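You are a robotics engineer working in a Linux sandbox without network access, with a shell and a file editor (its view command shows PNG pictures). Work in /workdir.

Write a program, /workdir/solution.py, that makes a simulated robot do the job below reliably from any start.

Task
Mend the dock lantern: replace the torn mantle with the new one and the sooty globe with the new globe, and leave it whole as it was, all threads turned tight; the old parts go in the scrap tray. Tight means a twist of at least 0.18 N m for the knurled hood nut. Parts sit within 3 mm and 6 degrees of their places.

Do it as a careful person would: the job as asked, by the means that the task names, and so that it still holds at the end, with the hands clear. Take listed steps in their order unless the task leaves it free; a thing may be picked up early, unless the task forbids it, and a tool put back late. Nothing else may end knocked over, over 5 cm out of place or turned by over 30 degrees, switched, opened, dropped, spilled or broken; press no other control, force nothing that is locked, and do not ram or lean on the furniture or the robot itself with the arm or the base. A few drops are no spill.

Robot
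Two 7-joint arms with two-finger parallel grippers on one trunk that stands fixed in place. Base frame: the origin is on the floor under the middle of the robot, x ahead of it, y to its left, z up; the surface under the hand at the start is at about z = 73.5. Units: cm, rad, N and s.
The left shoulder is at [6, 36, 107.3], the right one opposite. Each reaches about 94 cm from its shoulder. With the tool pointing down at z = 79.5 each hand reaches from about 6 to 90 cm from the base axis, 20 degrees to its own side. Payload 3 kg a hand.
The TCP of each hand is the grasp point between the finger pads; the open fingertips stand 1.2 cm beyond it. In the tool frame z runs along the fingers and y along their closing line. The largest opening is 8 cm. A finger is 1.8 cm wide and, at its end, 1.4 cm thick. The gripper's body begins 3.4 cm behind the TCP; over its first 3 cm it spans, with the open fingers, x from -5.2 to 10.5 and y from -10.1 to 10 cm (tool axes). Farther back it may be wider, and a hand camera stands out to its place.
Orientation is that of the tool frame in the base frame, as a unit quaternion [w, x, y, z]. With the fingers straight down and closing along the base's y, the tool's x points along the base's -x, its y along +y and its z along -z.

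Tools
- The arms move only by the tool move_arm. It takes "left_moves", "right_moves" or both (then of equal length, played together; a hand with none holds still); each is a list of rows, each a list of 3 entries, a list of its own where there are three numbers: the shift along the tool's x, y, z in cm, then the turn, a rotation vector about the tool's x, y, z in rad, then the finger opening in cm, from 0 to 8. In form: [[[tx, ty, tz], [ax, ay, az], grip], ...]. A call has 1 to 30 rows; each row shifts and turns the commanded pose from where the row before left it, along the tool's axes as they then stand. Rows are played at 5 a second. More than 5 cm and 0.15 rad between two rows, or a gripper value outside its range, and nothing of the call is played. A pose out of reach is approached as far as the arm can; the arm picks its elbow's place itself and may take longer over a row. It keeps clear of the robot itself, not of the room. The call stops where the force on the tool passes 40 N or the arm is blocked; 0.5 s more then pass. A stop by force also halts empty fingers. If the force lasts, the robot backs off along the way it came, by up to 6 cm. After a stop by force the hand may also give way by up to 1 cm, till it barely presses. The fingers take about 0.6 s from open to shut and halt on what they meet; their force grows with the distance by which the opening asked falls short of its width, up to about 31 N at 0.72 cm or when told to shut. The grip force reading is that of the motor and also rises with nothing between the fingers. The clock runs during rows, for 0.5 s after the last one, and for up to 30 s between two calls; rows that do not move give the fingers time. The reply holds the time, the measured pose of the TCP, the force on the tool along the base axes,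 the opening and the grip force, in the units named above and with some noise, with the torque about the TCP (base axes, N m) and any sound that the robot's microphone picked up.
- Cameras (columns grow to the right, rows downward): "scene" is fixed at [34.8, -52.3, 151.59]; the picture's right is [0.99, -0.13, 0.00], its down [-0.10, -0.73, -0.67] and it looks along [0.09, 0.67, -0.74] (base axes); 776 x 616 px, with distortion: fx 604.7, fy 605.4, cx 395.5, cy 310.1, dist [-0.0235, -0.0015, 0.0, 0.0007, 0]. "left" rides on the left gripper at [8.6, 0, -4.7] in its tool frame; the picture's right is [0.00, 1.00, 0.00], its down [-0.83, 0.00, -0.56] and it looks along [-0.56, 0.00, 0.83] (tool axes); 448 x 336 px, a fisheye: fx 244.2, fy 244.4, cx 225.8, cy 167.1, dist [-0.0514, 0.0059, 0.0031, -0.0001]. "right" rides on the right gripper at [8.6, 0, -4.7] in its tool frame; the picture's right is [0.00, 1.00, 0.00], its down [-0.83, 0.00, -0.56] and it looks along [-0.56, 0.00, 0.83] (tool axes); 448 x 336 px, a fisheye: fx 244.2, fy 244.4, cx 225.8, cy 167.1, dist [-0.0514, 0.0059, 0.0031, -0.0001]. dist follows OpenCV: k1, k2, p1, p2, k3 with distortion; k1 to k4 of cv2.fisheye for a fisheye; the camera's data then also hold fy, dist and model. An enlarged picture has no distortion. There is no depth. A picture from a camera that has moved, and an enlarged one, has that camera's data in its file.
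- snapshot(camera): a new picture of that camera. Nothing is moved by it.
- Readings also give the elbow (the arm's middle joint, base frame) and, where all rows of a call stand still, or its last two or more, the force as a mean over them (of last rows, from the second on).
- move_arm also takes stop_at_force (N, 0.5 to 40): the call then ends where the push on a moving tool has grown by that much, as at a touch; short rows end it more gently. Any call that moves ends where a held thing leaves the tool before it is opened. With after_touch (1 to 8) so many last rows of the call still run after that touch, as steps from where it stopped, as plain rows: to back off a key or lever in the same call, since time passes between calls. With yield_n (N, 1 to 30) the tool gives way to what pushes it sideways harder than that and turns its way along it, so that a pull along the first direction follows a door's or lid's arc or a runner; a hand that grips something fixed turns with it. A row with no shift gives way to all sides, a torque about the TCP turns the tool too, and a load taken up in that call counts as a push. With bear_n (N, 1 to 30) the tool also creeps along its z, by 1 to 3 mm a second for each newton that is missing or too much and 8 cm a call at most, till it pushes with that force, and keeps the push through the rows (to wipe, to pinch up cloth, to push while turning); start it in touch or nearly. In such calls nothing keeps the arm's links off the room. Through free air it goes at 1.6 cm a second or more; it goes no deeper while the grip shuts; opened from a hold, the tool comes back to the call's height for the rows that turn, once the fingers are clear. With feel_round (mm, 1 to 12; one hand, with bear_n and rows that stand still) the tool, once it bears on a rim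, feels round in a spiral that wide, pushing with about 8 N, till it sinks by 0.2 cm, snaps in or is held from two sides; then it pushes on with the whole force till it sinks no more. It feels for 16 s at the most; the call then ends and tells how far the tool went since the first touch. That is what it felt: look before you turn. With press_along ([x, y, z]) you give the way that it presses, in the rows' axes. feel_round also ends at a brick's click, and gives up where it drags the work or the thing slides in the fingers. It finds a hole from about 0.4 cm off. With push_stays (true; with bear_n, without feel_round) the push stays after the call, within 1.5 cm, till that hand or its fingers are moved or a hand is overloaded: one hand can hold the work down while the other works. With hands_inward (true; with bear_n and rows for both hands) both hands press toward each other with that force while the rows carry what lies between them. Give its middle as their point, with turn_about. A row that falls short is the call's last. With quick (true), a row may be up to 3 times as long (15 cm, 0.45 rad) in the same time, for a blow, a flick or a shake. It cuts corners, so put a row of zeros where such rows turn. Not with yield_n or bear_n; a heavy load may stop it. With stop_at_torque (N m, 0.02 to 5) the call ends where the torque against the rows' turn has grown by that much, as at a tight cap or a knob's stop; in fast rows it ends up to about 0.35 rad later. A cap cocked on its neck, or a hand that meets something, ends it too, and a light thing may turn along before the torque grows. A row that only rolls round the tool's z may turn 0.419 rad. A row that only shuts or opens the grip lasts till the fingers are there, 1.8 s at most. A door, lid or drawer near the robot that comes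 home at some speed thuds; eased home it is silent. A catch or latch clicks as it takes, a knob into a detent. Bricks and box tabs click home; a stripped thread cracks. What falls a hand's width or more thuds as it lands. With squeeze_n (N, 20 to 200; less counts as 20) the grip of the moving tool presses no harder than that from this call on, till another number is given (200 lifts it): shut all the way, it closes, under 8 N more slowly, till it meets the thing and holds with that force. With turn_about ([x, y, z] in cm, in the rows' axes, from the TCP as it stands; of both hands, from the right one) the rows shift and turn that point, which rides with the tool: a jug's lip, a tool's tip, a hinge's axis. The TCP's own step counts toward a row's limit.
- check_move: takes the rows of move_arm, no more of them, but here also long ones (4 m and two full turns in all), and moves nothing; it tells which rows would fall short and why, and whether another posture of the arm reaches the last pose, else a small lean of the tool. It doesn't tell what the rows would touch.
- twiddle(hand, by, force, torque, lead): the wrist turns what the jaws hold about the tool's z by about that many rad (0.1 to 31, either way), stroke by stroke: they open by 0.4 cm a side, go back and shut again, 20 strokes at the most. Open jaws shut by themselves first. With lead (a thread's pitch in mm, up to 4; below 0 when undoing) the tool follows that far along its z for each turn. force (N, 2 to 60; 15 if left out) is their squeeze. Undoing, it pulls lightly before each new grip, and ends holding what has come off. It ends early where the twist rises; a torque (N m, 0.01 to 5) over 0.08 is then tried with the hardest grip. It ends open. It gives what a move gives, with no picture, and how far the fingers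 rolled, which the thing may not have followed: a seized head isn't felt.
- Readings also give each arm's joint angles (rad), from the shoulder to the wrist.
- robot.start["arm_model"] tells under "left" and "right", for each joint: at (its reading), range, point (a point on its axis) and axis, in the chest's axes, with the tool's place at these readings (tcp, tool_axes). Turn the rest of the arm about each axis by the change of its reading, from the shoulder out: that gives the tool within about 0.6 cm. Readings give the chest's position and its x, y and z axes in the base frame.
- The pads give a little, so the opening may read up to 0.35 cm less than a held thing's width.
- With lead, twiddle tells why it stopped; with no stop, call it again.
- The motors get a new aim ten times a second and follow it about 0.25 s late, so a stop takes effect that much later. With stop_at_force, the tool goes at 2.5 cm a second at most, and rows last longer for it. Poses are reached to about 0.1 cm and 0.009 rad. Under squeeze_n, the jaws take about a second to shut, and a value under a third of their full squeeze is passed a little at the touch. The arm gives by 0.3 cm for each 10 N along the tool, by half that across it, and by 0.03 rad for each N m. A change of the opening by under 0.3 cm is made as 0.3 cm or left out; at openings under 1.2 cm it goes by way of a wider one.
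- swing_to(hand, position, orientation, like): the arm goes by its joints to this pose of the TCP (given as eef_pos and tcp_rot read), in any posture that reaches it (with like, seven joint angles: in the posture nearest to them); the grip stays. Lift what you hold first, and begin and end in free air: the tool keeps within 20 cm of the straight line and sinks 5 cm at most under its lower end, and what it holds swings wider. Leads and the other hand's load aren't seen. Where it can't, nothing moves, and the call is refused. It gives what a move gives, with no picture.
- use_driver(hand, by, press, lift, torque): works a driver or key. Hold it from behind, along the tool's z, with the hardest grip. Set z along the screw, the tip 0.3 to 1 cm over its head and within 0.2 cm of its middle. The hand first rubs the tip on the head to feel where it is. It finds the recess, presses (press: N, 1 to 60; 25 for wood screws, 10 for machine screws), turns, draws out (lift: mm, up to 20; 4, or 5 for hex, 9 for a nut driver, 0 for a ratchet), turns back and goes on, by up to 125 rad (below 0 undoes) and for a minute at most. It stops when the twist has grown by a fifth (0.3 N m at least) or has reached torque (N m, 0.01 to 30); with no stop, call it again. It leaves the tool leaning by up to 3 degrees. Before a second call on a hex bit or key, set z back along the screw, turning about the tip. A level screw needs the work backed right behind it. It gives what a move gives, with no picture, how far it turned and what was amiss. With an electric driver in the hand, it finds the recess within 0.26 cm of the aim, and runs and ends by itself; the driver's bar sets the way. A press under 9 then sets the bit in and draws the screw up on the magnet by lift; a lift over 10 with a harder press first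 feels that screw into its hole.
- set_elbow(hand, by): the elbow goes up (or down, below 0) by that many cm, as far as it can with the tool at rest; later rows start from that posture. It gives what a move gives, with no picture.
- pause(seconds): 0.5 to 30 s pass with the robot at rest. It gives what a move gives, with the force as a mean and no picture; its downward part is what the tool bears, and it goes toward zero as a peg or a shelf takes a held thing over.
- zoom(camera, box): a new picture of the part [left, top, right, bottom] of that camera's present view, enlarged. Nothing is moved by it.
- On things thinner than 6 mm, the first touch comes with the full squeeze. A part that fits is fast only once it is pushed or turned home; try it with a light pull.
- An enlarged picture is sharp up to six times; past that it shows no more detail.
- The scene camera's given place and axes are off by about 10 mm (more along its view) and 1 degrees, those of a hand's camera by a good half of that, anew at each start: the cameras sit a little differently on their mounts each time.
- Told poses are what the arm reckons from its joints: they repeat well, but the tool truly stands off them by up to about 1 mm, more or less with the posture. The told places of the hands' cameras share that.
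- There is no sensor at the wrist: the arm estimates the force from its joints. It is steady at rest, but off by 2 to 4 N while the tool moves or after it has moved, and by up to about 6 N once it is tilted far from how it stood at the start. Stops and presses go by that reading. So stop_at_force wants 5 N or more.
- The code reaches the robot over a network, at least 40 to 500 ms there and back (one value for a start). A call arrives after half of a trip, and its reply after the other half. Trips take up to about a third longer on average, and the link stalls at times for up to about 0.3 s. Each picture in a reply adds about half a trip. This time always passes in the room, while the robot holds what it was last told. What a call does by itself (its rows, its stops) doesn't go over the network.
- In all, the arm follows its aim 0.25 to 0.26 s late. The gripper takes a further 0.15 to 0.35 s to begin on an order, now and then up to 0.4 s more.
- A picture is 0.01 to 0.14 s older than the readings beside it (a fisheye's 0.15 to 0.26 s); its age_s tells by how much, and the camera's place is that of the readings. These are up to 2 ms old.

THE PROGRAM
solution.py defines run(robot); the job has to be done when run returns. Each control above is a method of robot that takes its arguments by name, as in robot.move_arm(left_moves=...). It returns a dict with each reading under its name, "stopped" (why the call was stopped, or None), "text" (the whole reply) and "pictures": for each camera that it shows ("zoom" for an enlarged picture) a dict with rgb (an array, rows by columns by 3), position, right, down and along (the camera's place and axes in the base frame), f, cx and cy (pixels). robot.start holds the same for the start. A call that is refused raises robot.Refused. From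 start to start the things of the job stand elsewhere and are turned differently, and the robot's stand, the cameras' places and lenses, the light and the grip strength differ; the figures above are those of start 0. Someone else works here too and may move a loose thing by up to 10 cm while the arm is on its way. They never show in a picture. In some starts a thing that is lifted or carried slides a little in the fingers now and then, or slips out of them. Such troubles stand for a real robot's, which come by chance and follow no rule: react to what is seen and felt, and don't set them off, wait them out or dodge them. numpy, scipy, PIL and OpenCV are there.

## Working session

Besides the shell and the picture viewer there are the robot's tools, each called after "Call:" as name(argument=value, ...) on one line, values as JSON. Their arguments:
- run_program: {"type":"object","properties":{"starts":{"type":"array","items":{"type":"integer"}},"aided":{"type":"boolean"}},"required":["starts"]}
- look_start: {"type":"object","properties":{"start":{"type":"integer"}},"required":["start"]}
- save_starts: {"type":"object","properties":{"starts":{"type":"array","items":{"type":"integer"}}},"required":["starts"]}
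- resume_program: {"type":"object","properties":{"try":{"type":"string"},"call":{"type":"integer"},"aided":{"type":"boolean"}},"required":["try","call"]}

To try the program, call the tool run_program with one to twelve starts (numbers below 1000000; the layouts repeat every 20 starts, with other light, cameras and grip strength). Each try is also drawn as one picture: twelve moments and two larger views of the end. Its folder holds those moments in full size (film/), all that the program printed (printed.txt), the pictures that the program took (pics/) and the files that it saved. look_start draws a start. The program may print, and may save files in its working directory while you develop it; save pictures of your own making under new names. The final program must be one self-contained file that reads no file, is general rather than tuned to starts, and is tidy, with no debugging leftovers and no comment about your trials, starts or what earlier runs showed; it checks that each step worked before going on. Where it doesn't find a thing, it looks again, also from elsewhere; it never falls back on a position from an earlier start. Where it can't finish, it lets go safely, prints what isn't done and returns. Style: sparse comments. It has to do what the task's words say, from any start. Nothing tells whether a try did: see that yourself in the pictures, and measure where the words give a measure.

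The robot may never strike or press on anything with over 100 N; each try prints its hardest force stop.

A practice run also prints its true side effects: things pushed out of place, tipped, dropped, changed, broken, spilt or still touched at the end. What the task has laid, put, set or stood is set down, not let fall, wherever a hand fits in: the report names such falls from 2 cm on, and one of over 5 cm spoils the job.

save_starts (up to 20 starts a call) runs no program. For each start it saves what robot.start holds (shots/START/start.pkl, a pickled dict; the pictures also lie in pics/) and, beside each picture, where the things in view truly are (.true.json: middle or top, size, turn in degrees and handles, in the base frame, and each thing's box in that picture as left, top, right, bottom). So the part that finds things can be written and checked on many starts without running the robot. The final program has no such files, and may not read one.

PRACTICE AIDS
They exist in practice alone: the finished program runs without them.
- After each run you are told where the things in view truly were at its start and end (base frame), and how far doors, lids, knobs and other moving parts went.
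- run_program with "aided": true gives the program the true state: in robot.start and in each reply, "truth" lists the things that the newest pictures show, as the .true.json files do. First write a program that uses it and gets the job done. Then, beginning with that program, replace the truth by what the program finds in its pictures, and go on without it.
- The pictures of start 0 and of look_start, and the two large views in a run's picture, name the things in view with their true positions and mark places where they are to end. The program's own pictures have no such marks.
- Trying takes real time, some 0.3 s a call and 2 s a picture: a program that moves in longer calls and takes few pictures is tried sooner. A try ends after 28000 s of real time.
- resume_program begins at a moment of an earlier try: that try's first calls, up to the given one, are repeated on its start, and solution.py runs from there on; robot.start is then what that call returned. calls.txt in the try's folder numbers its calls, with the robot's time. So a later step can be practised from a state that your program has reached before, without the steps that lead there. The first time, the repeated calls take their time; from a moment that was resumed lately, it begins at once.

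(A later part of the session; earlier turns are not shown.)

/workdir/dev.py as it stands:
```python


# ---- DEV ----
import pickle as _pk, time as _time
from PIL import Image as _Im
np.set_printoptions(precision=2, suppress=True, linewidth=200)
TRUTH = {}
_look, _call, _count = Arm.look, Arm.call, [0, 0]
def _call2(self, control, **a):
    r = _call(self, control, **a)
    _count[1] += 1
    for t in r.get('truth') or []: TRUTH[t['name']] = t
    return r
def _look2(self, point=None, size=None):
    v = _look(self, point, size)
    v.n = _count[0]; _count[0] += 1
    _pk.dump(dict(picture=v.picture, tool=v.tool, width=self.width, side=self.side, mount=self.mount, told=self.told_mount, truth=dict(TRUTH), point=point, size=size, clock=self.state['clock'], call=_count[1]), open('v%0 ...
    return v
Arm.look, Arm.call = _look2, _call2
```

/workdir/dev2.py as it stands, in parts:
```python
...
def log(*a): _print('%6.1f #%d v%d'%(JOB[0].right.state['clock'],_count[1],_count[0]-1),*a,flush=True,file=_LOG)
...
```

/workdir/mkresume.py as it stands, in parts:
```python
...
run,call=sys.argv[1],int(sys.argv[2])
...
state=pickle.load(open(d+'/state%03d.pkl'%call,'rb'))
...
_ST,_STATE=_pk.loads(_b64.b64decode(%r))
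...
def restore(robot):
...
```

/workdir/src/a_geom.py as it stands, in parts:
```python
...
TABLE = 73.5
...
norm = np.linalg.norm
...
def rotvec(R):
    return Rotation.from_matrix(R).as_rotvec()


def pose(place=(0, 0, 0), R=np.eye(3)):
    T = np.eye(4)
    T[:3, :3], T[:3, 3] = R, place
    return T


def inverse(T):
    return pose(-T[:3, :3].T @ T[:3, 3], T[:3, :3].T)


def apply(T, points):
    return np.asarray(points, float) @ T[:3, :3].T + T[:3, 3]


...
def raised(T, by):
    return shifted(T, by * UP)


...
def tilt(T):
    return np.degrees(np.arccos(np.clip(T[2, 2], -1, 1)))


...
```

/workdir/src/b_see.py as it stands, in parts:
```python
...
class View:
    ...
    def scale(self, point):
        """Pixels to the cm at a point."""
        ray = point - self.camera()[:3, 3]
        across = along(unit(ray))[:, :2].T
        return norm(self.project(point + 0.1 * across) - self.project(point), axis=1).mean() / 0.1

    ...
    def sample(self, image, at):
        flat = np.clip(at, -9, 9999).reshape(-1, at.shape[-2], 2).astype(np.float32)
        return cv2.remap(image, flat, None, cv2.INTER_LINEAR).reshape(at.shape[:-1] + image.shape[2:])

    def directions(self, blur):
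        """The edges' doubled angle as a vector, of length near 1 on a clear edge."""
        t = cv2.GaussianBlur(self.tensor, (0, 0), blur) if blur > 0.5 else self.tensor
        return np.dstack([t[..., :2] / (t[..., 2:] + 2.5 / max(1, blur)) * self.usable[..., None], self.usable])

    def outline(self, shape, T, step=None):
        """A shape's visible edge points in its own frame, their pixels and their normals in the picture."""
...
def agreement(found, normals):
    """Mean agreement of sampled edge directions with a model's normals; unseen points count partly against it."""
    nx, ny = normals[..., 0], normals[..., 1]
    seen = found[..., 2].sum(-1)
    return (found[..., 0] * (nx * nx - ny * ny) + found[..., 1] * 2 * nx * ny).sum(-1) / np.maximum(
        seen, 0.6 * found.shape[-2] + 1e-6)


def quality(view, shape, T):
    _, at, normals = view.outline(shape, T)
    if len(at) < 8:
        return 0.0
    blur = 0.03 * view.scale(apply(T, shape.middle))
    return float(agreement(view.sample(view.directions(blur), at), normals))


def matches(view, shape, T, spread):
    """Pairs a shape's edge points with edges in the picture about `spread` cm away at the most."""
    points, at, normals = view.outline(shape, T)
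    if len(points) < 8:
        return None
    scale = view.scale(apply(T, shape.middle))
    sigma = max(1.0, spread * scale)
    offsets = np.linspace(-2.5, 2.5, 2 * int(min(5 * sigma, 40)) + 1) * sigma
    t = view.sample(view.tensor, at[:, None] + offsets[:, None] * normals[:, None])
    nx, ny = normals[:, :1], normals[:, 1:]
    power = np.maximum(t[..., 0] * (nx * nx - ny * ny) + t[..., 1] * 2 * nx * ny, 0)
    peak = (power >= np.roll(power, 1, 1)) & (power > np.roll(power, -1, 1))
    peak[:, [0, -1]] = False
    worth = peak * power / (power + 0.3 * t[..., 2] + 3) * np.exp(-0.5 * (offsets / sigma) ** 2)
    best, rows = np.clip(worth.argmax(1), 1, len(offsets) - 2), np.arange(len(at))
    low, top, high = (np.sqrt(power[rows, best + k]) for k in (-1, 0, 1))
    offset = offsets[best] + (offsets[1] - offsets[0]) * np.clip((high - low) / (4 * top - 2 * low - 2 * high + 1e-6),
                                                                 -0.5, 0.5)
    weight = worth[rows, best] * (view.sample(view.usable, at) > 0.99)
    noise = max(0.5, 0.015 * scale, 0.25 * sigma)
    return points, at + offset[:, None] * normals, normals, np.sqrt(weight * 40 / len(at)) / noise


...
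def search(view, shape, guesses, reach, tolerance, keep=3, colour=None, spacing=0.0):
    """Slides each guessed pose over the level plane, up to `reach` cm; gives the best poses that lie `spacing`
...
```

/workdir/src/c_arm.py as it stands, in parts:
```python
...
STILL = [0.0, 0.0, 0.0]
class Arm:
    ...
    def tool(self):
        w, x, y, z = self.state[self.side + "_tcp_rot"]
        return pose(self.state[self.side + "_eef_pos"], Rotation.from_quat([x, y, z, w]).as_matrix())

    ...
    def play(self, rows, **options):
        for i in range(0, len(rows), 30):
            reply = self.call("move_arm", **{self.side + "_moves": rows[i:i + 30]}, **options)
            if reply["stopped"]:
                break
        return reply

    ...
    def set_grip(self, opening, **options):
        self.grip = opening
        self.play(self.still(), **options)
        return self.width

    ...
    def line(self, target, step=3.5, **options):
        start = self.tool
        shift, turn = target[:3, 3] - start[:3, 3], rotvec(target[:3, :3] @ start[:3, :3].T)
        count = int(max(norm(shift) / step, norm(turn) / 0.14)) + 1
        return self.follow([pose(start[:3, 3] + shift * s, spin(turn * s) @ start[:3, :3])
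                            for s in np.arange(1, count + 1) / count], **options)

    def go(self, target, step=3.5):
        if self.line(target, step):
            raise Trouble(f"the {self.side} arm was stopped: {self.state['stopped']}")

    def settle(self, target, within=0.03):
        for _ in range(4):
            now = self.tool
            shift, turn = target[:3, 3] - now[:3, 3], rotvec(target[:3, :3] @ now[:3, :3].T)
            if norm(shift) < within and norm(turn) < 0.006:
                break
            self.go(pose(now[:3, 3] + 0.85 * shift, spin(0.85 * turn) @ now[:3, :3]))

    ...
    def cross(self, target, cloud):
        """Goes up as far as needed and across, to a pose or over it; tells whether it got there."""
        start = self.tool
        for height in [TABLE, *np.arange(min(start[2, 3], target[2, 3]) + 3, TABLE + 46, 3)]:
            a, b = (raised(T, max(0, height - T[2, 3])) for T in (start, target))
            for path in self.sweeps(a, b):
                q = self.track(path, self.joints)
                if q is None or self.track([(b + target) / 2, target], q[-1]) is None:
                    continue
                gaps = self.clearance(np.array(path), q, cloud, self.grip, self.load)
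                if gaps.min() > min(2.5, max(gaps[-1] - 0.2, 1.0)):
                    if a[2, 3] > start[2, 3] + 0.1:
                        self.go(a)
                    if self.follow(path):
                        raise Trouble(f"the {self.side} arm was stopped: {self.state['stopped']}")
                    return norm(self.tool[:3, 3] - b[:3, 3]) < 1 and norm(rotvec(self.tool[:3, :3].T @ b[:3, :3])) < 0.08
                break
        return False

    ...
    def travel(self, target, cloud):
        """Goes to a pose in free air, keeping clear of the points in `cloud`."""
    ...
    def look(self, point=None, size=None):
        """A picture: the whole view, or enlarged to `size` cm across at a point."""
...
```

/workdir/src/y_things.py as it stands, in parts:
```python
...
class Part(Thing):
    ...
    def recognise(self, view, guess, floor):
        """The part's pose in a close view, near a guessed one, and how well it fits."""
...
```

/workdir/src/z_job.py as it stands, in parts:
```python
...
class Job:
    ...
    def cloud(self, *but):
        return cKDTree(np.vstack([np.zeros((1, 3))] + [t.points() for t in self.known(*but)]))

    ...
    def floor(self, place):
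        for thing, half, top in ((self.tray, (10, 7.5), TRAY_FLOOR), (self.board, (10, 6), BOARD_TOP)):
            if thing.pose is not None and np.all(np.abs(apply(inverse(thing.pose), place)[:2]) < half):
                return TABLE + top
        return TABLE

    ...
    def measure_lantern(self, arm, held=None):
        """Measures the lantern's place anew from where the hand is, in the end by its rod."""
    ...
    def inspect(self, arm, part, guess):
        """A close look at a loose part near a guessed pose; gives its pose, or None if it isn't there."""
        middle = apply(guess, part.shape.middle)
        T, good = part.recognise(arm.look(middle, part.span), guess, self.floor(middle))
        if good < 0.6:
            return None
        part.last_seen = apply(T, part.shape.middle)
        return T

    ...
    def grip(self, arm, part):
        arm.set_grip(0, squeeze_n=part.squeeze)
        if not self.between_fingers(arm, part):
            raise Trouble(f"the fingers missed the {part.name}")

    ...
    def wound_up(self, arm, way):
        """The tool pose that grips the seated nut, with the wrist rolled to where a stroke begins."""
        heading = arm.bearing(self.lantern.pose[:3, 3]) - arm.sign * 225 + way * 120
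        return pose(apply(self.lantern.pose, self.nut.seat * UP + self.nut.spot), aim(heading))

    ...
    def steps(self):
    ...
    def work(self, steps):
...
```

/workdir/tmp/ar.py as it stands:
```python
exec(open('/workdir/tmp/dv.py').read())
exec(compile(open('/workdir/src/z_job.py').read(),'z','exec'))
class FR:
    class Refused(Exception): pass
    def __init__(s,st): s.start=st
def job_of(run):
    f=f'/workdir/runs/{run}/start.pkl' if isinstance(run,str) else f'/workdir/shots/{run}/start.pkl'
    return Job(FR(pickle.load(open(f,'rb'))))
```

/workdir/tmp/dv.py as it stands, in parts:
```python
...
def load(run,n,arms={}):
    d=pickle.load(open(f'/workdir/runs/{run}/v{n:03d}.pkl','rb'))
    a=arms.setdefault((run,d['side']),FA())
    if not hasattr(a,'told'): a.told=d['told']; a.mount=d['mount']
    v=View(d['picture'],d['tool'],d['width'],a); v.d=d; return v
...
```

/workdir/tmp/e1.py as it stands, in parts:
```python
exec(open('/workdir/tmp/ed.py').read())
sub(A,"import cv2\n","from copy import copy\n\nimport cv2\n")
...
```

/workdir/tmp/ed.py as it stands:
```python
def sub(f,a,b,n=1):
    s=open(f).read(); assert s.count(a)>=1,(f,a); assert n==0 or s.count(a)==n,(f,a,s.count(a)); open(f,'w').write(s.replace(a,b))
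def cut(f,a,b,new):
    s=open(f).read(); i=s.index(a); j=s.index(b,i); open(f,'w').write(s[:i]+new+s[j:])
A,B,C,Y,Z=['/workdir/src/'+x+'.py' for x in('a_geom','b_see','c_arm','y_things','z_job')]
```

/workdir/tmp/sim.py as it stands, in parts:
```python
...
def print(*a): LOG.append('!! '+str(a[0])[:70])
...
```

```bash
cd /workdir && for s in 0 1 12 15 6 9; do echo == $s; grep -E 'SOUND|swing|wriggle|feel|blocked|left the' runs/018_start$s/log.txt | cut -c1-150; grep 'twist' runs/018_start$s/log.txt | tail -9 | cut -c1-170; done
```

```text
== 0
 778.8 #451 v70    twist 0.42 0.75 True [40.17 14.75 96.24] [-2.3, 2.6, 0.0] [-0.32, -0.25, 0.1] 31.5 ([40.3, 14.7, 95.7], 24.0, -100.0)
 787.8 #457 v70    twist 0.10 1.00 False [40.28 14.75 96.24] [-3.9, -2.4, 10.4] [-0.22, -0.17, -0.02] 30.6 ([40.3, 14.7, 95.7], 327.0, -100.0)
 798.4 #466 v70    twist 0.42 0.86 True [40.3  14.64 96.15] [-3.3, -3.0, 0.0] [-0.13, -0.17, 0.09] 31.2 ([40.3, 14.6, 95.7], 282.0, -96.0)
 808.2 #475 v70    twist 0.10 0.02 True [40.27 14.77 96.2 ] [-1.8, 2.2, -0.7] [-0.08, -0.29, 0.03] 31.4 ([40.2, 14.7, 95.7], 282.0, -94.0)
 812.4 #478 v70    twist 0.05 0.49 False [40.4  14.75 95.87] [-0.4, -2.3, 12.4] [-0.25, 0.29, 0.34] 31.5 ([40.2, 14.7, 95.7], 279.0, -94.0)
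 820.2 #485 v70    twist 0.10 0.10 True [40.27 14.75 96.06] [0.4, 1.9, -0.6] [-0.06, 0.14, -0.24] 31.3 ([40.2, 14.7, 95.7], 279.0, -94.0)
 824.3 #488 v70    twist 0.05 0.49 False [40.35 14.8  95.86] [0.7, -1.5, 10.0] [0.06, -0.03, 0.27] 31.3 ([40.1, 14.8, 95.7], 274.0, -96.0)
 834.0 #497 v70    twist 0.10 0.00 True [40.17 14.81 96.21] [-1.2, 1.9, -0.4] [-0.07, -0.31, 0.18] 31.1 ([40.1, 14.7, 95.7], 274.0, -96.0)
 838.1 #500 v70    twist 0.05 0.49 False [40.33 14.83 95.91] [2.2, -3.2, 11.0] [-0.17, -0.19, 0.29] 31.2 ([40.1, 14.8, 95.7], 274.0, -96.0)
== 1
 859.1 #485 v82    twist 0.42 1.27 True [49.8  -0.01 96.31] [-1.5, -1.3, 0.0] [0.38, -0.22, -0.19] 32.7 ([49.8, -0.1, 95.8], 196.0, -79.0)
 869.4 #492 v82    twist 0.10 1.00 False [49.81 -0.03 96.28] [-3.8, -4.7, 12.4] [0.31, -0.05, -0.23] 33.2 ([49.9, 0.0, 95.8], 140.0, -79.0)
 881.2 #500 v82    twist 0.42 3.69 True [49.89 -0.05 96.2 ] [-1.6, -1.7, 1.3] [0.22, -0.23, -0.27] 32.6 ([49.9, -0.1, 95.7], 297.0, -79.0)
 891.7 #509 v82    twist 0.10 0.04 True [49.84 -0.12 96.22] [-2.1, -1.3, 1.3] [0.26, -0.39, -0.33] 33.4 ([49.9, -0.1, 95.7], 297.0, -79.0)
 895.7 #512 v82    twist 0.05 0.49 False [50.03 -0.1  95.99] [-0.7, -5.6, 11.6] [0.19, -0.3, -0.24] 33.3 ([49.9, -0.1, 95.7], 296.0, -79.0)
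 902.2 #518 v82    twist 0.10 0.04 True [49.85 -0.05 96.19] [-0.6, -1.7, 1.0] [0.14, -0.12, -0.19] 32.8 ([49.9, 0.0, 95.7], 295.0, -78.0)
 906.2 #521 v82    twist 0.05 0.50 False [49.98 -0.06 95.85] [0.8, -3.8, 9.1] [0.35, -0.13, -0.17] 33.4 ([49.9, 0.0, 95.7], 295.0, -78.0)
 913.9 #528 v82    twist 0.10 0.05 True [49.9  -0.07 96.22] [-0.8, -2.1, 0.4] [0.36, -0.21, -0.33] 33.3 ([49.9, 0.0, 95.7], 295.0, -78.0)
 917.9 #531 v82    twist 0.05 0.50 False [50.02 -0.06 95.92] [-0.2, -4.0, 10.3] [0.21, -0.34, 0.0] 33.1 ([49.9, 0.0, 95.7], 295.0, -78.0)
== 12
 726.2 #442 v75    twist 0.42 4.18 False [52.07  9.3  96.35] [-0.6, -2.2, 12.5] [0.01, -0.16, 0.19] 30.7 
 737.4 #448 v75    twist 0.42 4.18 False [52.11  9.28 96.26] [-1.6, -1.1, 11.6] [-0.27, -0.18, 0.21] 31.5 
 748.0 #457 v75    twist 0.42 0.39 True [52.03  9.31 96.24] [1.9, -0.5, 0.5] [-0.15, 0.12, 0.38] 31.1 ([52.1, 9.3, 95.7], 96.0, -104.0)
 755.5 #465 v75    twist 0.10 0.02 True [52.07  9.33 96.23] [1.6, 0.4, 1.0] [0.0, 0.16, 0.17] 30.8 ([52.1, 9.3, 95.7], 96.0, -104.0)
 759.4 #468 v75    twist 0.05 0.48 False [52.19  9.32 96.  ] [2.3, -4.1, 9.9] [-0.15, 0.09, 0.41] 30.8 ([52.1, 9.3, 95.7], 96.0, -104.0)
 768.2 #477 v75    twist 0.10 0.03 True [52.04  9.32 96.24] [1.1, 1.0, 0.5] [-0.18, 0.04, 0.23] 31.0 ([52.1, 9.3, 95.7], 96.0, -104.0)
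 772.1 #480 v75    twist 0.05 0.49 False [52.16  9.33 95.98] [1.9, -3.7, 8.9] [-0.06, -0.29, 0.56] 31.0 ([52.1, 9.3, 95.7], 95.0, -104.0)
 779.9 #488 v75    twist 0.10 0.04 True [52.07  9.34 96.23] [3.1, -1.3, 0.8] [0.09, 0.07, 0.08] 30.5 ([52.1, 9.3, 95.7], 95.0, -104.0)
 783.7 #491 v75    twist 0.05 0.49 False [52.16  9.32 95.95] [0.6, -0.7, 10.1] [-0.06, 0.0, 0.61] 30.9 ([52.1, 9.3, 95.7], 95.0, -104.0)
== 15
 885.2 #445 v75    twist 0.42 3.29 True [45.88  1.12 96.35] [0.0, 0.6, 0.8] [-0.11, 0.06, 0.06] 34.3 ([45.8, 1.1, 95.7], 20.0, -104.0)
 897.5 #452 v75    twist 0.10 0.99 False [45.86  1.11 96.21] [1.2, -6.9, 11.3] [-0.09, 0.15, 0.01] 34.3 ([45.8, 1.1, 95.7], 339.0, -104.0)
 908.6 #460 v75    twist 0.42 0.90 True [45.87  1.07 96.19] [-0.6, -2.5, 0.4] [0.33, 0.17, -0.08] 34.1 ([45.8, 1.1, 95.7], 304.0, -102.0)
 916.6 #466 v75    twist 0.10 0.03 True [45.85  1.14 96.23] [-0.9, -2.0, 1.4] [0.19, 0.06, -0.02] 34.5 ([45.8, 1.1, 95.7], 304.0, -102.0)
 921.4 #469 v75    twist 0.05 0.48 False [45.97  1.12 96.01] [2.8, -4.9, 10.5] [0.23, 0.14, 0.37] 34.5 ([45.8, 1.1, 95.7], 303.0, -102.0)
 930.6 #476 v75    twist 0.10 0.03 True [45.87  1.16 96.21] [1.8, -1.0, 1.0] [0.11, 0.18, -0.13] 34.0 ([45.8, 1.1, 95.7], 303.0, -102.0)
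 935.5 #479 v75    twist 0.05 0.48 False [45.98  1.11 96.11] [2.0, -2.0, 8.0] [-0.03, -0.03, 0.47] 33.9 ([45.8, 1.1, 95.7], 302.0, -102.0)
 944.6 #486 v75    twist 0.10 0.02 True [45.83  1.15 96.2 ] [0.7, -1.1, 0.4] [0.12, 0.04, 0.01] 34.0 ([45.8, 1.1, 95.7], 302.0, -102.0)
 949.5 #489 v75    twist 0.05 0.49 False [45.92  1.14 95.95] [0.9, -4.5, 11.0] [-0.03, 0.27, 0.43] 34.0 ([45.8, 1.1, 95.7], 301.0, -102.0)
== 6
 793.4 #445 v73    twist 0.42 4.18 False [30.78  3.06 96.05] [-2.2, -3.8, 11.3] [0.16, 0.0, -0.01] 33.1 
 801.8 #451 v73    twist 0.42 0.43 True [30.62  3.05 95.95] [1.0, -0.2, -2.1] [0.03, 0.18, 0.07] 32.9 ([30.7, 3.1, 95.7], 211.0, -86.0)
 813.1 #460 v73    twist 0.10 0.46 True [30.78  3.1  95.79] [1.8, -1.1, -1.6] [0.14, 0.3, 0.16] 33.6 ([30.7, 3.1, 95.7], 205.0, -84.0)
 822.1 #468 v73    twist 0.10 0.06 True [30.72  3.05 95.97] [-0.1, -0.9, -0.7] [0.39, 0.32, -0.07] 33.1 ([30.7, 3.1, 95.7], 204.0, -84.0)
 826.3 #471 v73    twist 0.05 0.48 False [30.85  3.13 95.81] [1.5, -4.0, 12.4] [-0.02, 0.26, 0.59] 32.8 ([30.7, 3.1, 95.7], 202.0, -85.0)
 835.9 #480 v73    twist 0.10 0.03 True [30.67  3.06 96.02] [1.2, -0.7, -1.1] [0.26, 0.21, 0.14] 33.4 ([30.7, 3.1, 95.7], 203.0, -85.0)
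 840.1 #483 v73    twist 0.05 0.49 False [30.79  3.13 95.78] [-0.7, -2.6, 11.2] [-0.26, 0.23, 0.29] 33.0 ([30.7, 3.1, 95.7], 202.0, -85.0)
 848.0 #490 v73    twist 0.10 0.02 True [30.69  3.11 96.14] [-1.2, 2.8, -2.5] [-0.11, -0.09, -0.14] 32.8 ([30.7, 3.1, 95.7], 202.0, -85.0)
 852.2 #493 v73    twist 0.05 0.49 False [30.76  3.13 95.8 ] [3.2, -4.3, 11.8] [-0.04, 0.34, 0.32] 33.4 ([30.7, 3.1, 95.7], 202.0, -85.0)
== 9
 993.7 #469 v75    twist 0.10 0.64 True [42.7   1.14 96.32] [-0.1, -0.5, -0.6] [-0.18, 0.36, 0.05] 30.7 ([42.7, 1.1, 95.8], 132.0, -92.0)
1005.5 #476 v75    twist 0.10 1.00 False [42.77  1.13 96.27] [-3.1, -1.7, 13.0] [-0.19, -0.02, 0.03] 30.2 ([42.8, 1.1, 95.8], 78.0, -92.0)
1021.3 #485 v75    twist 0.42 3.55 True [42.84  1.11 96.17] [-0.1, -1.9, -1.0] [-0.3, 0.23, 0.16] 29.9 ([42.8, 1.1, 95.7], 231.0, -89.0)
1031.1 #491 v75    twist 0.10 0.03 True [42.8   1.08 96.23] [1.7, -0.7, 0.1] [-0.02, 0.38, -0.21] 30.3 ([42.8, 1.1, 95.7], 231.0, -89.0)
1036.2 #494 v75    twist 0.05 0.49 False [42.95  1.11 95.99] [2.8, -2.3, 10.7] [-0.33, 0.16, 0.15] 29.7 ([42.8, 1.1, 95.7], 230.0, -89.0)
1047.3 #502 v75    twist 0.10 0.02 True [42.75  1.08 96.24] [1.3, 0.3, 0.4] [0.02, 0.2, 0.08] 30.2 ([42.8, 1.1, 95.7], 230.0, -89.0)
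1052.5 #505 v75    twist 0.05 0.48 False [42.86  1.12 95.9 ] [0.6, -3.7, 12.8] [-0.13, 0.19, 0.55] 30.4 ([42.8, 1.1, 95.7], 230.0, -89.0)
1062.5 #512 v75    twist 0.10 0.05 True [42.76  1.09 96.22] [1.6, -0.5, -0.9] [-0.11, 0.32, -0.05] 29.8 ([42.8, 1.1, 95.7], 231.0, -90.0)
1067.7 #515 v75    twist 0.05 0.49 False [42.87  1.1  95.91] [1.7, -2.1, 11.3] [-0.16, 0.27, 0.35] 30.0 ([42.8, 1.1, 95.7], 231.0, -90.0)
```

```bash
cd /workdir && cat tmp/dv.py; grep -h 'inspect' runs/01[78]_*/log.txt | grep -v None | sed -E 's/.*inspect ([a-z ]+) \[.*tilt ([0-9.]+) ERR.*q([0-9.]+)/\3 \1 \2/' | grep -v inspect | sort | head -40 | tr '\n' ';'
```

```text
import sys,pickle,time; sys.path.insert(0,'/workdir')
import glob
for f in sorted(glob.glob('/workdir/src/[a-y]_*.py')): exec(compile(open(f).read(),f,'exec'))
np.set_printoptions(precision=2,suppress=True,linewidth=200)
from PIL import Image
MT=pose((8.6,0,-4.74),np.array([[0,1,0],[-.827,0,-.5622],[-.5622,0,.827]]).T)
class FA:
    def __init__(s): s.mount=MT.copy()
def oldview(f,arm):
    d=pickle.load(open(f,'rb')); Rc=np.c_[d['right'],d['down'],d['along']]
    return View(d,pose(d['tool'][0],Rc@MT[:3,:3].T),d['width'],arm)
def draw(v,items,sc=1.5,text=''):
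    im=v.picture['rgb'].copy(); im[v.usable<.5]=(im[v.usable<.5]*[1,.6,1]).astype(np.uint8)
    im=cv2.resize(im,None,fx=sc,fy=sc,interpolation=cv2.INTER_CUBIC)
    for k,(sh,T) in enumerate(items):
        _,at,_=v.outline(sh,T)
        for u in at:
            if np.all(np.abs(u)<5000): cv2.circle(im,tuple(np.round(((u+.5)*sc-.5)*16).astype(int).tolist()),16,[(0,255,0),(0,255,255),(255,0,255),(0,80,255),(255,255,0)][k%5],-1,cv2.LINE_AA,4)
    cv2.putText(im,text,(4,14),0,.5,(0,255,255),1)
    return im
def mont(ims,cols,out='/workdir/tmp/m.png'):
    w=max(i.shape[1] for i in ims); h=max(i.shape[0] for i in ims); W=np.zeros((h*((len(ims)+cols-1)//cols),w*cols,3),np.uint8)
    for k,i in enumerate(ims): W[h*(k//cols):h*(k//cols)+i.shape[0],w*(k%cols):w*(k%cols)+i.shape[1]]=i
    Image.fromarray(W).save(out)
def load(run,n,arms={}):
    d=pickle.load(open(f'/workdir/runs/{run}/v{n:03d}.pkl','rb'))
    a=arms.setdefault((run,d['side']),FA())
    if not hasattr(a,'told'): a.told=d['told']; a.mount=d['mount']
    v=View(d['picture'],d['tool'],d['width'],a); v.d=d; return v
def dm(a): D=inverse(a.told)@a.mount; return np.r_[a.mount[:3,3]-a.told[:3,3],np.degrees(rotvec(D[:3,:3]))]
0.60 burner head 94.5;0.62 burner head 63.7;0.64 hood nut 0.0;0.65 hood nut 0.0;0.70 hood nut 0.0;0.70 hood nut 0.0;0.70 hood nut 0.0;0.71 hood nut 0.0;0.72 hood 2.9;0.72 hood nut 0.0;0.72 hood nut 0.0;0.72 hood nut 0.0;0.72 hood nut 0.0;0.73 hood 2.9;0.73 hood 3.2;0.73 hood nut 0.0;0.73 hood nut 179.4;0.74 hood nut 0.0;0.74 hood nut 0.0;0.74 hood nut 0.0;0.74 new mantle 0.0;0.75 new mantle 0.0;0.75 new mantle 0.0;0.76 hood 3.2;0.76 hood nut 0.0;0.76 hood nut 0.0;0.76 hood nut 0.0;0.76 hood nut 0.0;0.76 new mantle 0.0;0.76 new mantle 0.0;0.77 hood nut 0.0;0.77 new mantle 0.0;0.78 hood nut 0.0;0.78 hood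 nut 0.0;0.78 hood nut 0.0;0.78 hood nut 0.0;0.78 new mantle 0.0;0.78 new mantle 0.0;0.78 new mantle 0.0;0.78 new mantle 0.0;
```

```bash
cd /workdir && python - <<'E'
import pickle,numpy as np,cv2
ims=[]
for n in (54,55,56,57,58):
    d=pickle.load(open('runs/018_start9/v%03d.pkl'%n,'rb')); im=d['picture']['rgb']; s=330/max(im.shape[:2]); im=cv2.resize(im,None,fx=s,fy=s); c=np.zeros((330,330,3),np.uint8); c[:im.shape[0],:im.shape[1]]=im; ims.append(c)
cv2.imwrite('tmp/m.png',np.hstack(ims)[...,::-1])
E
```

```text
(no output)
```

View /workdir/tmp/m.png

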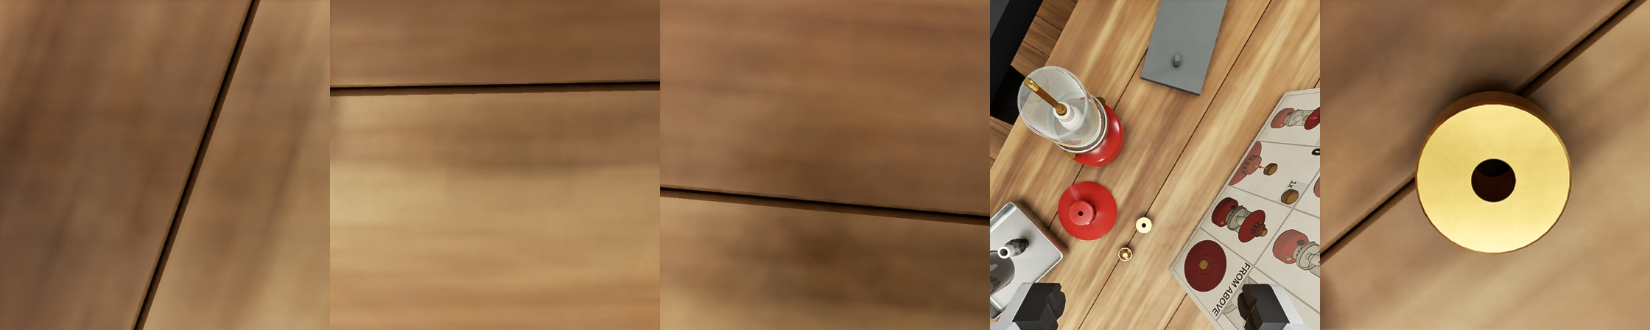

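```bash
cd /workdir && cat > tmp/w1.py <<'E'
exec(open('/workdir/tmp/ar.py').read())
import re
def weakest(view, shape, T):
    _, at, normals = view.outline(shape, T)
    found = view.sample(view.directions(0.03 * view.scale(apply(T, shape.middle))), at)
    angle = np.arctan2(normals[:, 1], normals[:, 0])
    weights = np.cos(angle - np.arange(6)[:, None] * np.pi / 6) ** 8
    each=found[:,0]*np.cos(2*angle)+found[:,1]*np.sin(2*angle)
    return (weights@each/(weights@found[:,2]+1e-6)).min()
def one(run):
    j=job_of(run); out=[]
    for l in open(f'/workdir/runs/{run}/log.txt'):
        m=re.match(r' *[\d.]+ #\d+ v(\d+) +inspect ([a-z ]+) (\[|None)',l)
        if not m: continue
        v=load(run,int(m[1]),{}); p=[p for p in j.parts if p.name==m[2]][0]; pt=v.d['point']
        t=re.search(r'tilt ([\d.]+) ERR',l)
        fl=TABLE+(0.9 if 'new' in p.name else 0)
        g=pose(pt-p.shape.middle)
        T,q=p.recognise(v,g,fl)
        if T is None: continue
        tr=v.d['truth'].get({'hood nut':'knurled hood nut','hood':'lantern hood'}.get(p.name,p.name))
        e=norm(apply(T,p.shape.middle)-tr['centre']) if tr else -1
        out.append((weakest(v,p.shape,T),q,e,tilt(T),p.name,run,m[1]))
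    return out
if __name__=='__main__':
    from multiprocessing import Pool
    runs=[r.split('/')[-1] for r in sorted(glob.glob('/workdir/runs/01[78]_*'))]
    with Pool(2) as P: R=sum(P.map(one,runs),[])
    R.sort(); print(len(R))
    for r in R[:24]: print('w %.2f q %.2f err %.1f tilt %.0f %s %s %s'%r)
E
export OMP_NUM_THREADS=1 OPENBLAS_NUM_THREADS=1; time python tmp/w1.py
```

```text
205
w -0.15 q 0.55 err 5.0 tilt 106 burner head 018_start9 56
w -0.13 q 0.60 err 6.1 tilt 95 burner head 018_start9 54
w -0.09 q 0.62 err 8.0 tilt 64 burner head 018_start9 55
w 0.02 q 0.14 err 5.9 tilt 178 hood 018_start6 60
w 0.44 q 0.51 err 0.3 tilt 104 new mantle 017_start3 47
w 0.50 q 0.60 err 0.1 tilt 81 new mantle 018_start15 42
w 0.50 q 0.65 err 0.1 tilt 103 new mantle 018_start1 50
w 0.58 q 0.76 err 0.1 tilt 0 hood nut 018_start9 21
w 0.58 q 0.71 err 0.1 tilt 0 hood nut 018_start12 21
w 0.60 q 0.70 err 0.1 tilt 0 hood nut 018_start12 71
w 0.61 q 0.76 err 0.1 tilt 0 hood nut 017_start0 69
w 0.62 q 0.77 err 0.1 tilt 0 hood nut 018_start1 79
w 0.64 q 0.76 err 0.1 tilt 0 hood nut 018_start12 72
w 0.64 q 0.73 err 0.1 tilt 3 hood 017_start5 66
w 0.64 q 0.80 err 0.1 tilt 0 hood nut 017_start5 21
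w 0.65 q 0.80 err 0.1 tilt 0 hood nut 018_start0 21
w 0.65 q 0.72 err 0.1 tilt 3 hood 017_start5 67
w 0.65 q 0.78 err 0.0 tilt 0 hood nut 018_start15 21
w 0.65 q 0.78 err 0.1 tilt 0 hood nut 018_start6 69
w 0.65 q 0.80 err 0.1 tilt 0 hood nut 017_start5 78
w 0.66 q 0.74 err 0.3 tilt 9 new globe 018_start1 61
w 0.66 q 0.86 err 0.1 tilt 0 new globe 018_start12 53
w 0.66 q 0.73 err 0.1 tilt 3 hood 017_start5 73
w 0.66 q 0.82 err 0.1 tilt 0 hood nut 017_start0 70
real	0m59.414s
user	1m46.970s
sys	0m0.487s
```

```bash
cd /workdir && cat > tmp/e2.py <<'E'
exec(open('/workdir/tmp/ed.py').read())
cut(B,"def quality(view","def matches(",'''def quality(view, shape, T, all_round=False):
    """How well a shape's edges agree with the picture's; with `all_round`, in the direction where they do worst."""
    _, at, normals = view.outline(shape, T)
    if len(at) < 8:
        return 0.0
    found = view.sample(view.directions(0.03 * view.scale(apply(T, shape.middle))), at)
    if not all_round:
        return float(agreement(found, normals))
    angle = np.arctan2(normals[:, 1], normals[:, 0])
    weights = np.cos(angle - np.arange(6)[:, None] * np.pi / 6) ** 8
    each = found[:, 0] * np.cos(2 * angle) + found[:, 1] * np.sin(2 * angle)
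    return float(np.min(weights @ each / (weights @ found[:, 2] + 1e-6)))


''')
sub(Z,'''        T, good = part.recognise(arm.look(middle, part.span), guess, self.floor(middle))
        if good < 0.6:
''','''        view = arm.look(middle, part.span)
        T, good = part.recognise(view, guess, self.floor(middle))
        if good < 0.55 or quality(view, part.shape, T, all_round=True) < 0.28:
''')
sub(C,'''                    return norm(self.tool[:3, 3] - b[:3, 3]) < 1 and norm(rotvec(self.tool[:3, :3].T @ b[:3, :3])) < 0.08
''','''                    off = inverse(self.tool) @ b
                    return norm(off[:3, 3]) < 1 and norm(rotvec(off[:3, :3])) < 0.08
''')
E
python tmp/e2.py; cat > tmp/lg.py <<'E'
"""summary of anomalies in run logs"""
import sys,re,glob,numpy as np
for d in sorted(sum([glob.glob('/workdir/runs/'+a+'*') for a in sys.argv[1:]],[])):
    print('==',d.split('/')[-1]); 
    for l in open(d+'/log.txt'):
        V=[np.array(x.split(),float) for x in re.findall(r'\[([-\d. e+]+)\]',l)]
        q=re.search(r'q([\d.]+)',l); q=float(q[1]) if q else 1
        e=re.search(r'ERR \[([-\d. e+]+)\]',l); e=np.array(e[1].split(),float) if e else np.zeros(3)
        show='!!' in l and 'mended' not in l or re.search('SOUND|swing|wriggle|feel|blocked|left the',l)
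        if ' hold ' in l and (np.abs(V[0]).max()>.15 or np.abs(V[1]).max()>2.5 or q<.6): show=1
        if 'lantern moved' in l and (np.abs(V[0]).max()>.2 or q<.55): show=1
        if 'on rod' in l and ('False' in l or q<.55 or np.abs(e).max()>.25): show=1
        if 'inspect' in l and (q<.66 or np.abs(e).max()>.35): show=1
        if 'calib' in l and q<.7: show=1
        if show: print(l.rstrip()[:170])
E
python tmp/lg.py 018
```

```text
== 018_start0
 346.1 #184 v33   hold sooty globe w 0.46 d [-0.11 -0.04 -0.31] [ 0.34  2.02 -0.  ] q0.85  2.0 ERR [-0.03  0.09 -0.08] (true tilt 2)
== 018_start1
 440.0 #227 v46   hold new mantle w 2.0 d [-0.02 -0.01 -0.19] [-0.1 -0.9 -0. ] q0.75  99.1 ERR [-0.1  -0.01 -0.03] (true tilt 99)
 564.0 #300 v62   hold new globe w 0.48 d [-0.16 -0.07  0.03] [-0.39  0.49  0.  ] q0.83  10.9 ERR [-0.05 -0.   -0.14] (true tilt 11)
== 018_start12
 215.1 #113 v21   inspect hood nut [ 78.97 -15.56  74.6 ] tilt 0.0 ERR [-0.03  0.14 -0.  ] (true tilt 0) q0.65
 606.1 #370 v71   inspect hood nut [ 78.98 -15.62  74.6 ] tilt 0.0 ERR [-0.02  0.08 -0.  ] (true tilt 0) q0.64
== 018_start15
 476.6 #229 v44   hold new mantle w 2.0 d [ 0.01  0.01 -0.18] [-0.22  0.39  0.  ] q0.63  99.1 ERR [-0.03  0.09  0.04] (true tilt 99)
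== 018_start6
 557.3 #305 v60   inspect hood None q0.14
 557.3 #305 v60 !! Trying again, as the hood is not where it was.
 857.3 #497 v74   lantern moved [0.03 0.09 0.  ] [0.54 0.54 0.42] q0.54
== 018_start9
 587.3 #272 v54   inspect burner head [59.9  -2.08 75.09] tilt 94.5 ERR [0.3  6.12 0.49] (true tilt 0) q0.60
 587.3 #272 v54 !! Trying again, as the burner head is not where it was.
 606.4 #276 v55   inspect burner head [57.47 -0.54 74.3 ] tilt 63.7 ERR [-2.13  7.66 -0.3 ] (true tilt 0) q0.62
 606.4 #276 v55 !! Trying again, as the burner head is not where it was.
 624.2 #280 v56   inspect burner head None q0.55
 624.2 #280 v56 !! Trying again, as the burner head is not where it was.
```

View /workdir/runs/018_start1/film.png

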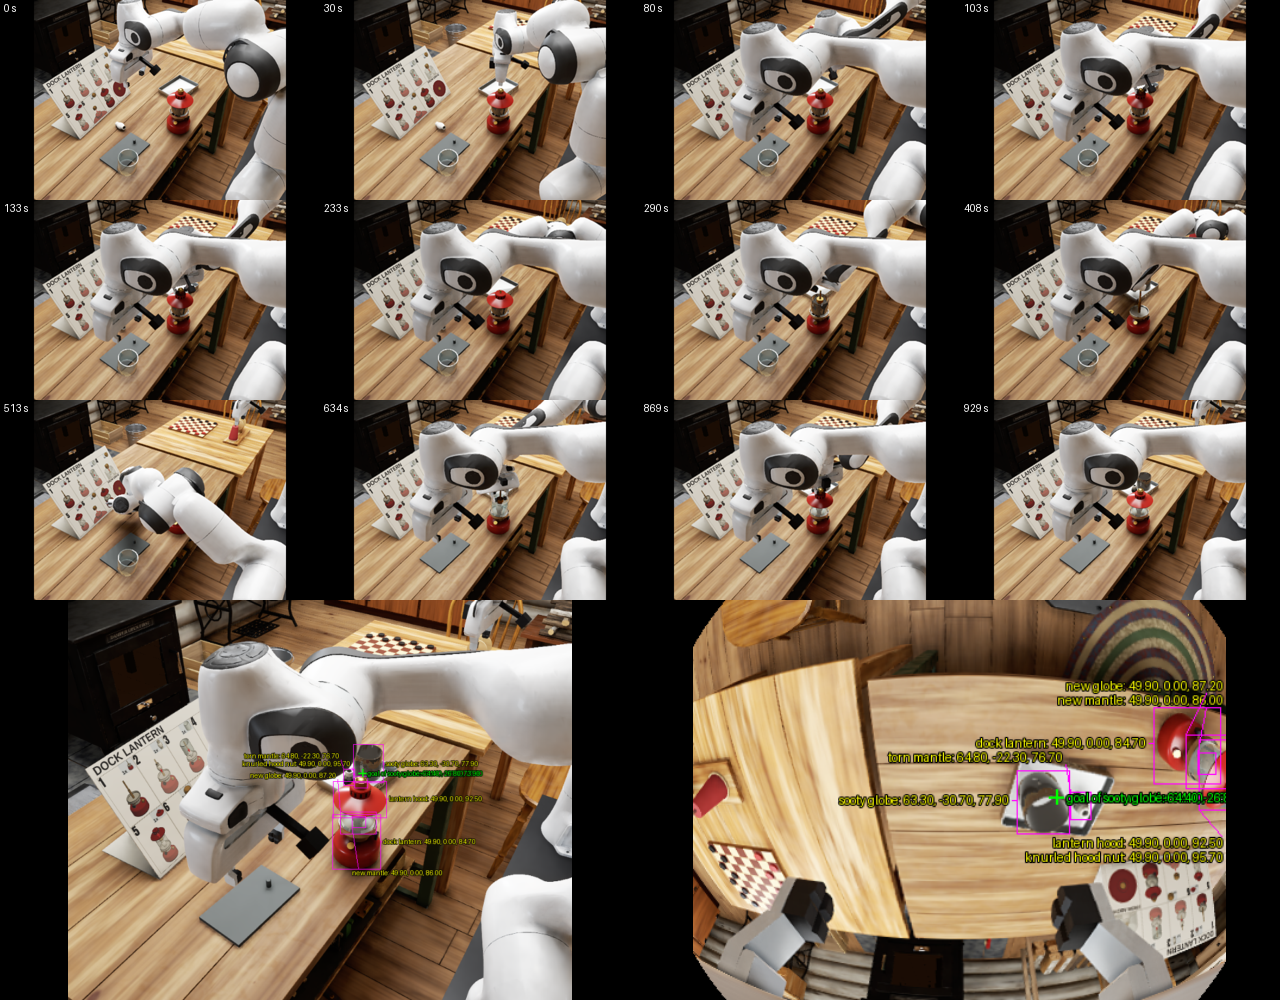

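```bash
cd /workdir && grep MOVE runs/018_start0/log.txt | cut -c1-60; ls runs/018_start0 | grep state; cat > tmp/x1.py <<'E'

_chk=Job.check_hold; _N=[0]
def _chk2(s,arm,part):
    if part is s.nut and _N[0]<1:
        _N[0]+=1; log('STAGED DROP'); arm.set_grip(4.2); arm.go(raised(arm.tool,4)); arm.set_grip(0)
    return _chk(s,arm,part)
Job.check_hold=_chk2
def run(robot):
    job=restore(robot)
    job.work(job.steps()[_STATE['step']:_STATE['step']+1])
E
python mkresume.py 018_start0 $(ls runs/018_start0 | grep state | head -1 | tr -dc 0-9) tmp/x1.py
```

```text
  70.8 #36 v17 MOVE hood nut park
 224.0 #111 v21 MOVE hood park
 264.6 #137 v25 MOVE burner head park
 310.0 #162 v29 MOVE sooty globe scrap
 357.4 #192 v35 MOVE torn mantle scrap
 414.8 #222 v41 MOVE new mantle fit_on
 462.2 #250 v47 MOVE new globe fit_on
 512.7 #283 v53 MOVE burner head fit_on
 559.5 #314 v59 MOVE hood fit_on
 605.8 #348 v65 MOVE hood nut screw_on
state036.pkl
state111.pkl
state137.pkl
state162.pkl
state192.pkl
state222.pkl
state250.pkl
state283.pkl
state314.pkl
state348.pkl
ok
```

Call:
resume_program(try="018_start0", call=36, aided=true)

```text
start 0: the program ran to its end; ended at 321 s after 97 calls; force stops 0; side effects: none; picture: runs/019_start0/film.png
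truly, at the start (base frame, cm): dock lantern middle [40.2, 14.7, 84.7], turned -100.0 degrees; new mantle middle [55.0, 41.9, 77.2], turned 49.0 degrees; new globe middle [45.4, 39.6, 78.4], turned 39.0 degrees; lantern hood middle [40.2, 14.6, 92.5], turned -100.0 degrees; knurled hood nut middle [40.2, 14.6, 95.7], turned -100.0 degrees; sooty globe middle [40.2, 14.6, 87.2], turned -100.0 degrees; dock scrap top [48.5, -11.6, 73.9], turned -65.0 degrees; lantern spares board middle [51.3, 38.0, 74.9], turned -78.0 degrees; lantern leaflet middle [81.4, 17.6, 86.8], turned -84.0 degrees
truly, at the end (base frame, cm): dock lantern middle [40.1, 14.5, 84.7], turned 75.0 degrees; new mantle middle [55.0, 41.9, 77.2], turned 49.0 degrees; new globe middle [45.4, 39.6, 78.4], turned 39.0 degrees; lantern hood middle [40.1, 14.5, 92.5], turned 73.0 degrees; knurled hood nut middle [60.4, 2.4, 74.6], turned 12.0 degrees; sooty globe middle [40.2, 14.5, 87.2], turned 69.0 degrees; dock scrap top [48.5, -11.6, 73.9], turned -65.0 degrees; scrap tray middle [48.5, -11.6, 75.0], turned -65.0 degrees; lantern leaflet middle [81.4, 17.6, 86.8], turned -84.0 degrees; lantern spares board middle [51.3, 38.0, 74.9], turned -78.0 degrees
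213 Trying again, as the hood nut slipped out.
321 The lantern is mended.
```

```bash
cd /workdir && sed -n '9,40p' runs/019_start0/log.txt | cut -c1-200; tail -n +60 runs/019_start0/calls.txt | sed -n '30,60p' | cut -c1-170
```

```text
 163.1 #88 v0    twist -0.42 4.18 False [40.24 14.72 96.68] [-0.6, -4.2, 12.3] [-0.15, -0.17, 0.01] 31.0 
 174.6 #94 v0    twist -0.42 4.18 False [40.28 14.7  96.83] [-0.2, 0.3, 12.7] [-0.16, -0.27, -0.01] 30.4 
 206.9 #101 v0     twiddle  [40.29 14.69 97.39] -6.981 it has come off its thread and is still held
 209.4 #103 v0 STAGED DROP
 213.4 #106 v0 !! Trying again, as the hood nut slipped out.
 215.0 #107 v0  let go hood nut [ 40.24  14.69 102.5 ] tilt 0.1 ERR [ 0.04 -0.01  6.  ] (true tilt 0) hd 93 lean 0 [ 0.01  0.44  1.09  1.86 -0.43  1.1  -3.5 ]
 220.4 #110 v1  on rod hood nut False [40.16 14.66 95.99] tilt 4.4 ERR [-0.04 -0.04 -0.51] (true tilt 0) [0.92 0.92 0.92] q0.92
 228.9 #113 v2   lantern moved [0.01 0.09 0.  ] [0.57 0.57 0.02] q0.57
 303.7 #121 v2     twiddle  [40.16 14.51 97.14] -8.343 it has come off its thread and is still held
 306.6 #124 v3   hold hood nut w 2.68 d [0.1  0.03 0.31] [ 0.13 -0.41  0.  ] q0.77  0.4 ERR [ 0.01  0.08 -0.14] (true tilt 0)
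 312.2 #127 v4   hold hood nut w 2.68 d [-0.03  0.02  0.01] [-0.06  2.42  0.  ] q0.73  2.4 ERR [ 0.01 -0.   -0.04] (true tilt 1)
 316.6 #129 v4     touch [60.34  2.35 74.77] [-0.4, 0.0, 0.1] d): the force on the tool changed by as mu
 317.6 #130 v4  let go hood nut [60.34  2.44 74.59] tilt 0.3 ERR [-0.06  0.04 -0.01] (true tilt 0) hd -120 lean 2 [-1.83 -1.09  2.33  1.65  1.03  0.85 -0.99]
 320.9 #133 v5   inspect hood nut [60.36  2.41 74.58] tilt 0.0 ERR [-0.04  0.01 -0.02] (true tilt 0) q0.73
 320.9 #133 v5 !! The lantern is mended.
89 166.5 s move_arm
90 167.6 s move_arm
91 168.6 s move_arm
92 169.8 s move_arm
93 171.1 s move_arm
94 174.6 s move_arm
95 178.1 s move_arm
96 179.1 s move_arm
97 180.2 s move_arm
98 181.2 s move_arm
99 182.2 s move_arm
100 183.5 s move_arm
101 206.9 s twiddle
102 207.7 s move_arm
103 209.4 s move_arm
104 210.4 s move_arm
105 211.7 s move_arm
106 213.4 s move_arm
107 215.0 s move_arm
108 217.5 s move_arm
109 220.4 s move_arm
110 220.5 s zoom
111 227.5 s move_arm
112 228.9 s move_arm
113 229.1 s zoom
114 230.5 s move_arm
115 232.6 s move_arm
116 233.6 s move_arm
117 234.7 s move_arm
118 235.7 s move_arm
119 236.8 s move_arm
```

```bash
cd /workdir && python - <<'E'
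import pickle,numpy as np
np.set_printoptions(precision=2,suppress=True)
st=pickle.load(open('runs/018_start0/start.pkl','rb')); print(np.array(st['arm_model']['right']['range']).T)
E
grep -h -A2 twiddle runs/018*/log.txt | cut -c1-150 | grep -v hold; grep -h 'let go hood nut' runs/018*/log.txt | cut -c60-200
cat > tmp/x2.py <<'E'

def st(job,arm,tag):
    arm.call('snapshot',camera='right'); n,l=TRUTH['knurled hood nut'],TRUTH['dock lantern']
    log(tag,arm.tool[:3,3],'nut',n['centre'],n['yaw'],n.get('tilt'),'lantern',l['centre'],l['yaw'],arm.state['right_contact_force'],arm.state['right_torque'],arm.joints,arm.width)
def run(robot):
    job=restore(robot); arm=job.right; nut=job.nut; job.stack.remove(nut)
    arm.grip=8
    arm.travel(raised(job.wound_up(arm,-1),6.5),job.cloud()); st(job,arm,'over')
    job.measure_lantern(arm); start=job.wound_up(arm,-1); arm.grip=4.2
    arm.go(raised(start,3)); arm.line(raised(start,.8),.5); arm.settle(raised(start,.8)); st(job,arm,'down')
    job.grip(arm,nut); st(job,arm,'gripped')
    for i in range(3):
        r=arm.line(raised(arm.tool,.3),.15,stop_at_force=5); st(job,arm,'pull %s'%r)
        if r: break
    for i in range(6):
        arm.play([[STILL,[0,0,-.3],0]]*2); st(job,arm,'turn')
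    for i in range(3):
        r=arm.line(raised(arm.tool,.3),.15,stop_at_force=5); st(job,arm,'pull %s'%r)
        if r: break
E
python mkresume.py 018_start0 36 tmp/x2.py; sed -n '70,76p' runs/019_start0/calls.txt; head -3 runs/019_start0/calls.txt
```

```text
[[-2.86 -1.73 -2.86  0.1  -2.86 -0.58 -3.65]
 [ 2.86  1.73  2.86  3.04  2.86  3.12  2.08]]
 204.8 #98 v18     twiddle  [40.2  14.67 97.46] -6.981 it has come off its thread and is still held
--
 220.0 #100 v20     twiddle  [49.79 -0.1  97.38] -9.774 it has come off its thread and is still held
--
 197.6 #101 v18     twiddle  [52.02  9.21 97.5 ] -6.981 it has come off its thread and is still held
--
 223.4 #95 v18     twiddle  [45.79  1.01 97.41] -7.156 it has come off its thread and is still held
--
 213.2 #103 v18     twiddle  [30.64  3.05 97.31] -6.458 it has come off its thread and is still held
--
 239.2 #99 v18     twiddle  [42.68  1.12 97.38] -6.458 it has come off its thread and is still held
.4 ERR [0.16 0.04 0.03] (true tilt 0) hd -0 lean 1 [ 0.19  0.93  0.47  1.65 -0.56  0.72 -2.2 ]
.6 ERR [ 0.33  0.01 -0.22] (true tilt 0) hd 13 lean 0 [ 0.29  0.42  0.74  1.94 -0.35  0.91 -2.15]
t 0.3 ERR [0.07 0.01 0.  ] (true tilt 0) hd -120 lean 2 [ 0.28  1.15  0.12  1.07 -0.15  0.95 -0.63]
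.7 ERR [ 0.21 -0.07 -0.2 ] (true tilt 0) hd -7 lean 0 [ 0.2   0.22  0.5   2.12 -0.15  0.82 -2.23]
t 0.1 ERR [0.03 0.12 0.08] (true tilt 0) hd 0 lean 1 [ 0.01  1.18  0.42  1.1  -0.48  0.96 -2.67]
.0 ERR [ 0.08  0.01 -0.15] (true tilt 0) hd -0 lean 0 [ 0.21  0.5   0.65  1.79 -0.36  0.98 -2.13]
t 0.4 ERR [ 0.04 -0.02  0.12] (true tilt 0) hd 0 lean 1 [-0.18  1.07  0.69  1.52 -0.81  0.86 -2.33]
.3 ERR [ 0.26  0.01 -0.13] (true tilt 0) hd -1 lean 0 [ 0.25  0.15  0.51  2.21 -0.11  0.8  -2.29]
t 0.3 ERR [ 0.17  0.11 -0.04] (true tilt 0) hd 20 lean 1 [ 0.46  0.55  0.03  2.3  -0.03  0.3  -2.98]
.4 ERR [ 0.09  0.03 -0.38] (true tilt 0) hd 14 lean 0 [ 0.69 -0.09  0.32  2.49  0.04  0.73 -2.4 ]
t 0.2 ERR [ 0.21 -0.    0.07] (true tilt 0) hd -20 lean 1 [ 0.13  0.65  0.2   2.08 -0.26  0.44 -2.27]
.7 ERR [ 0.15  0.   -0.26] (true tilt 0) hd -0 lean 1 [ 0.35  0.08  0.45  2.29 -0.06  0.77 -2.3 ]
ok
70 125.7 s move_arm
71 129.2 s move_arm
72 132.7 s move_arm
73 133.7 s move_arm
74 134.8 s move_arm
75 136.0 s move_arm
76 137.2 s move_arm
1 1.8 s move_arm
2 3.9 s move_arm
3 4.0 s snapshot
```

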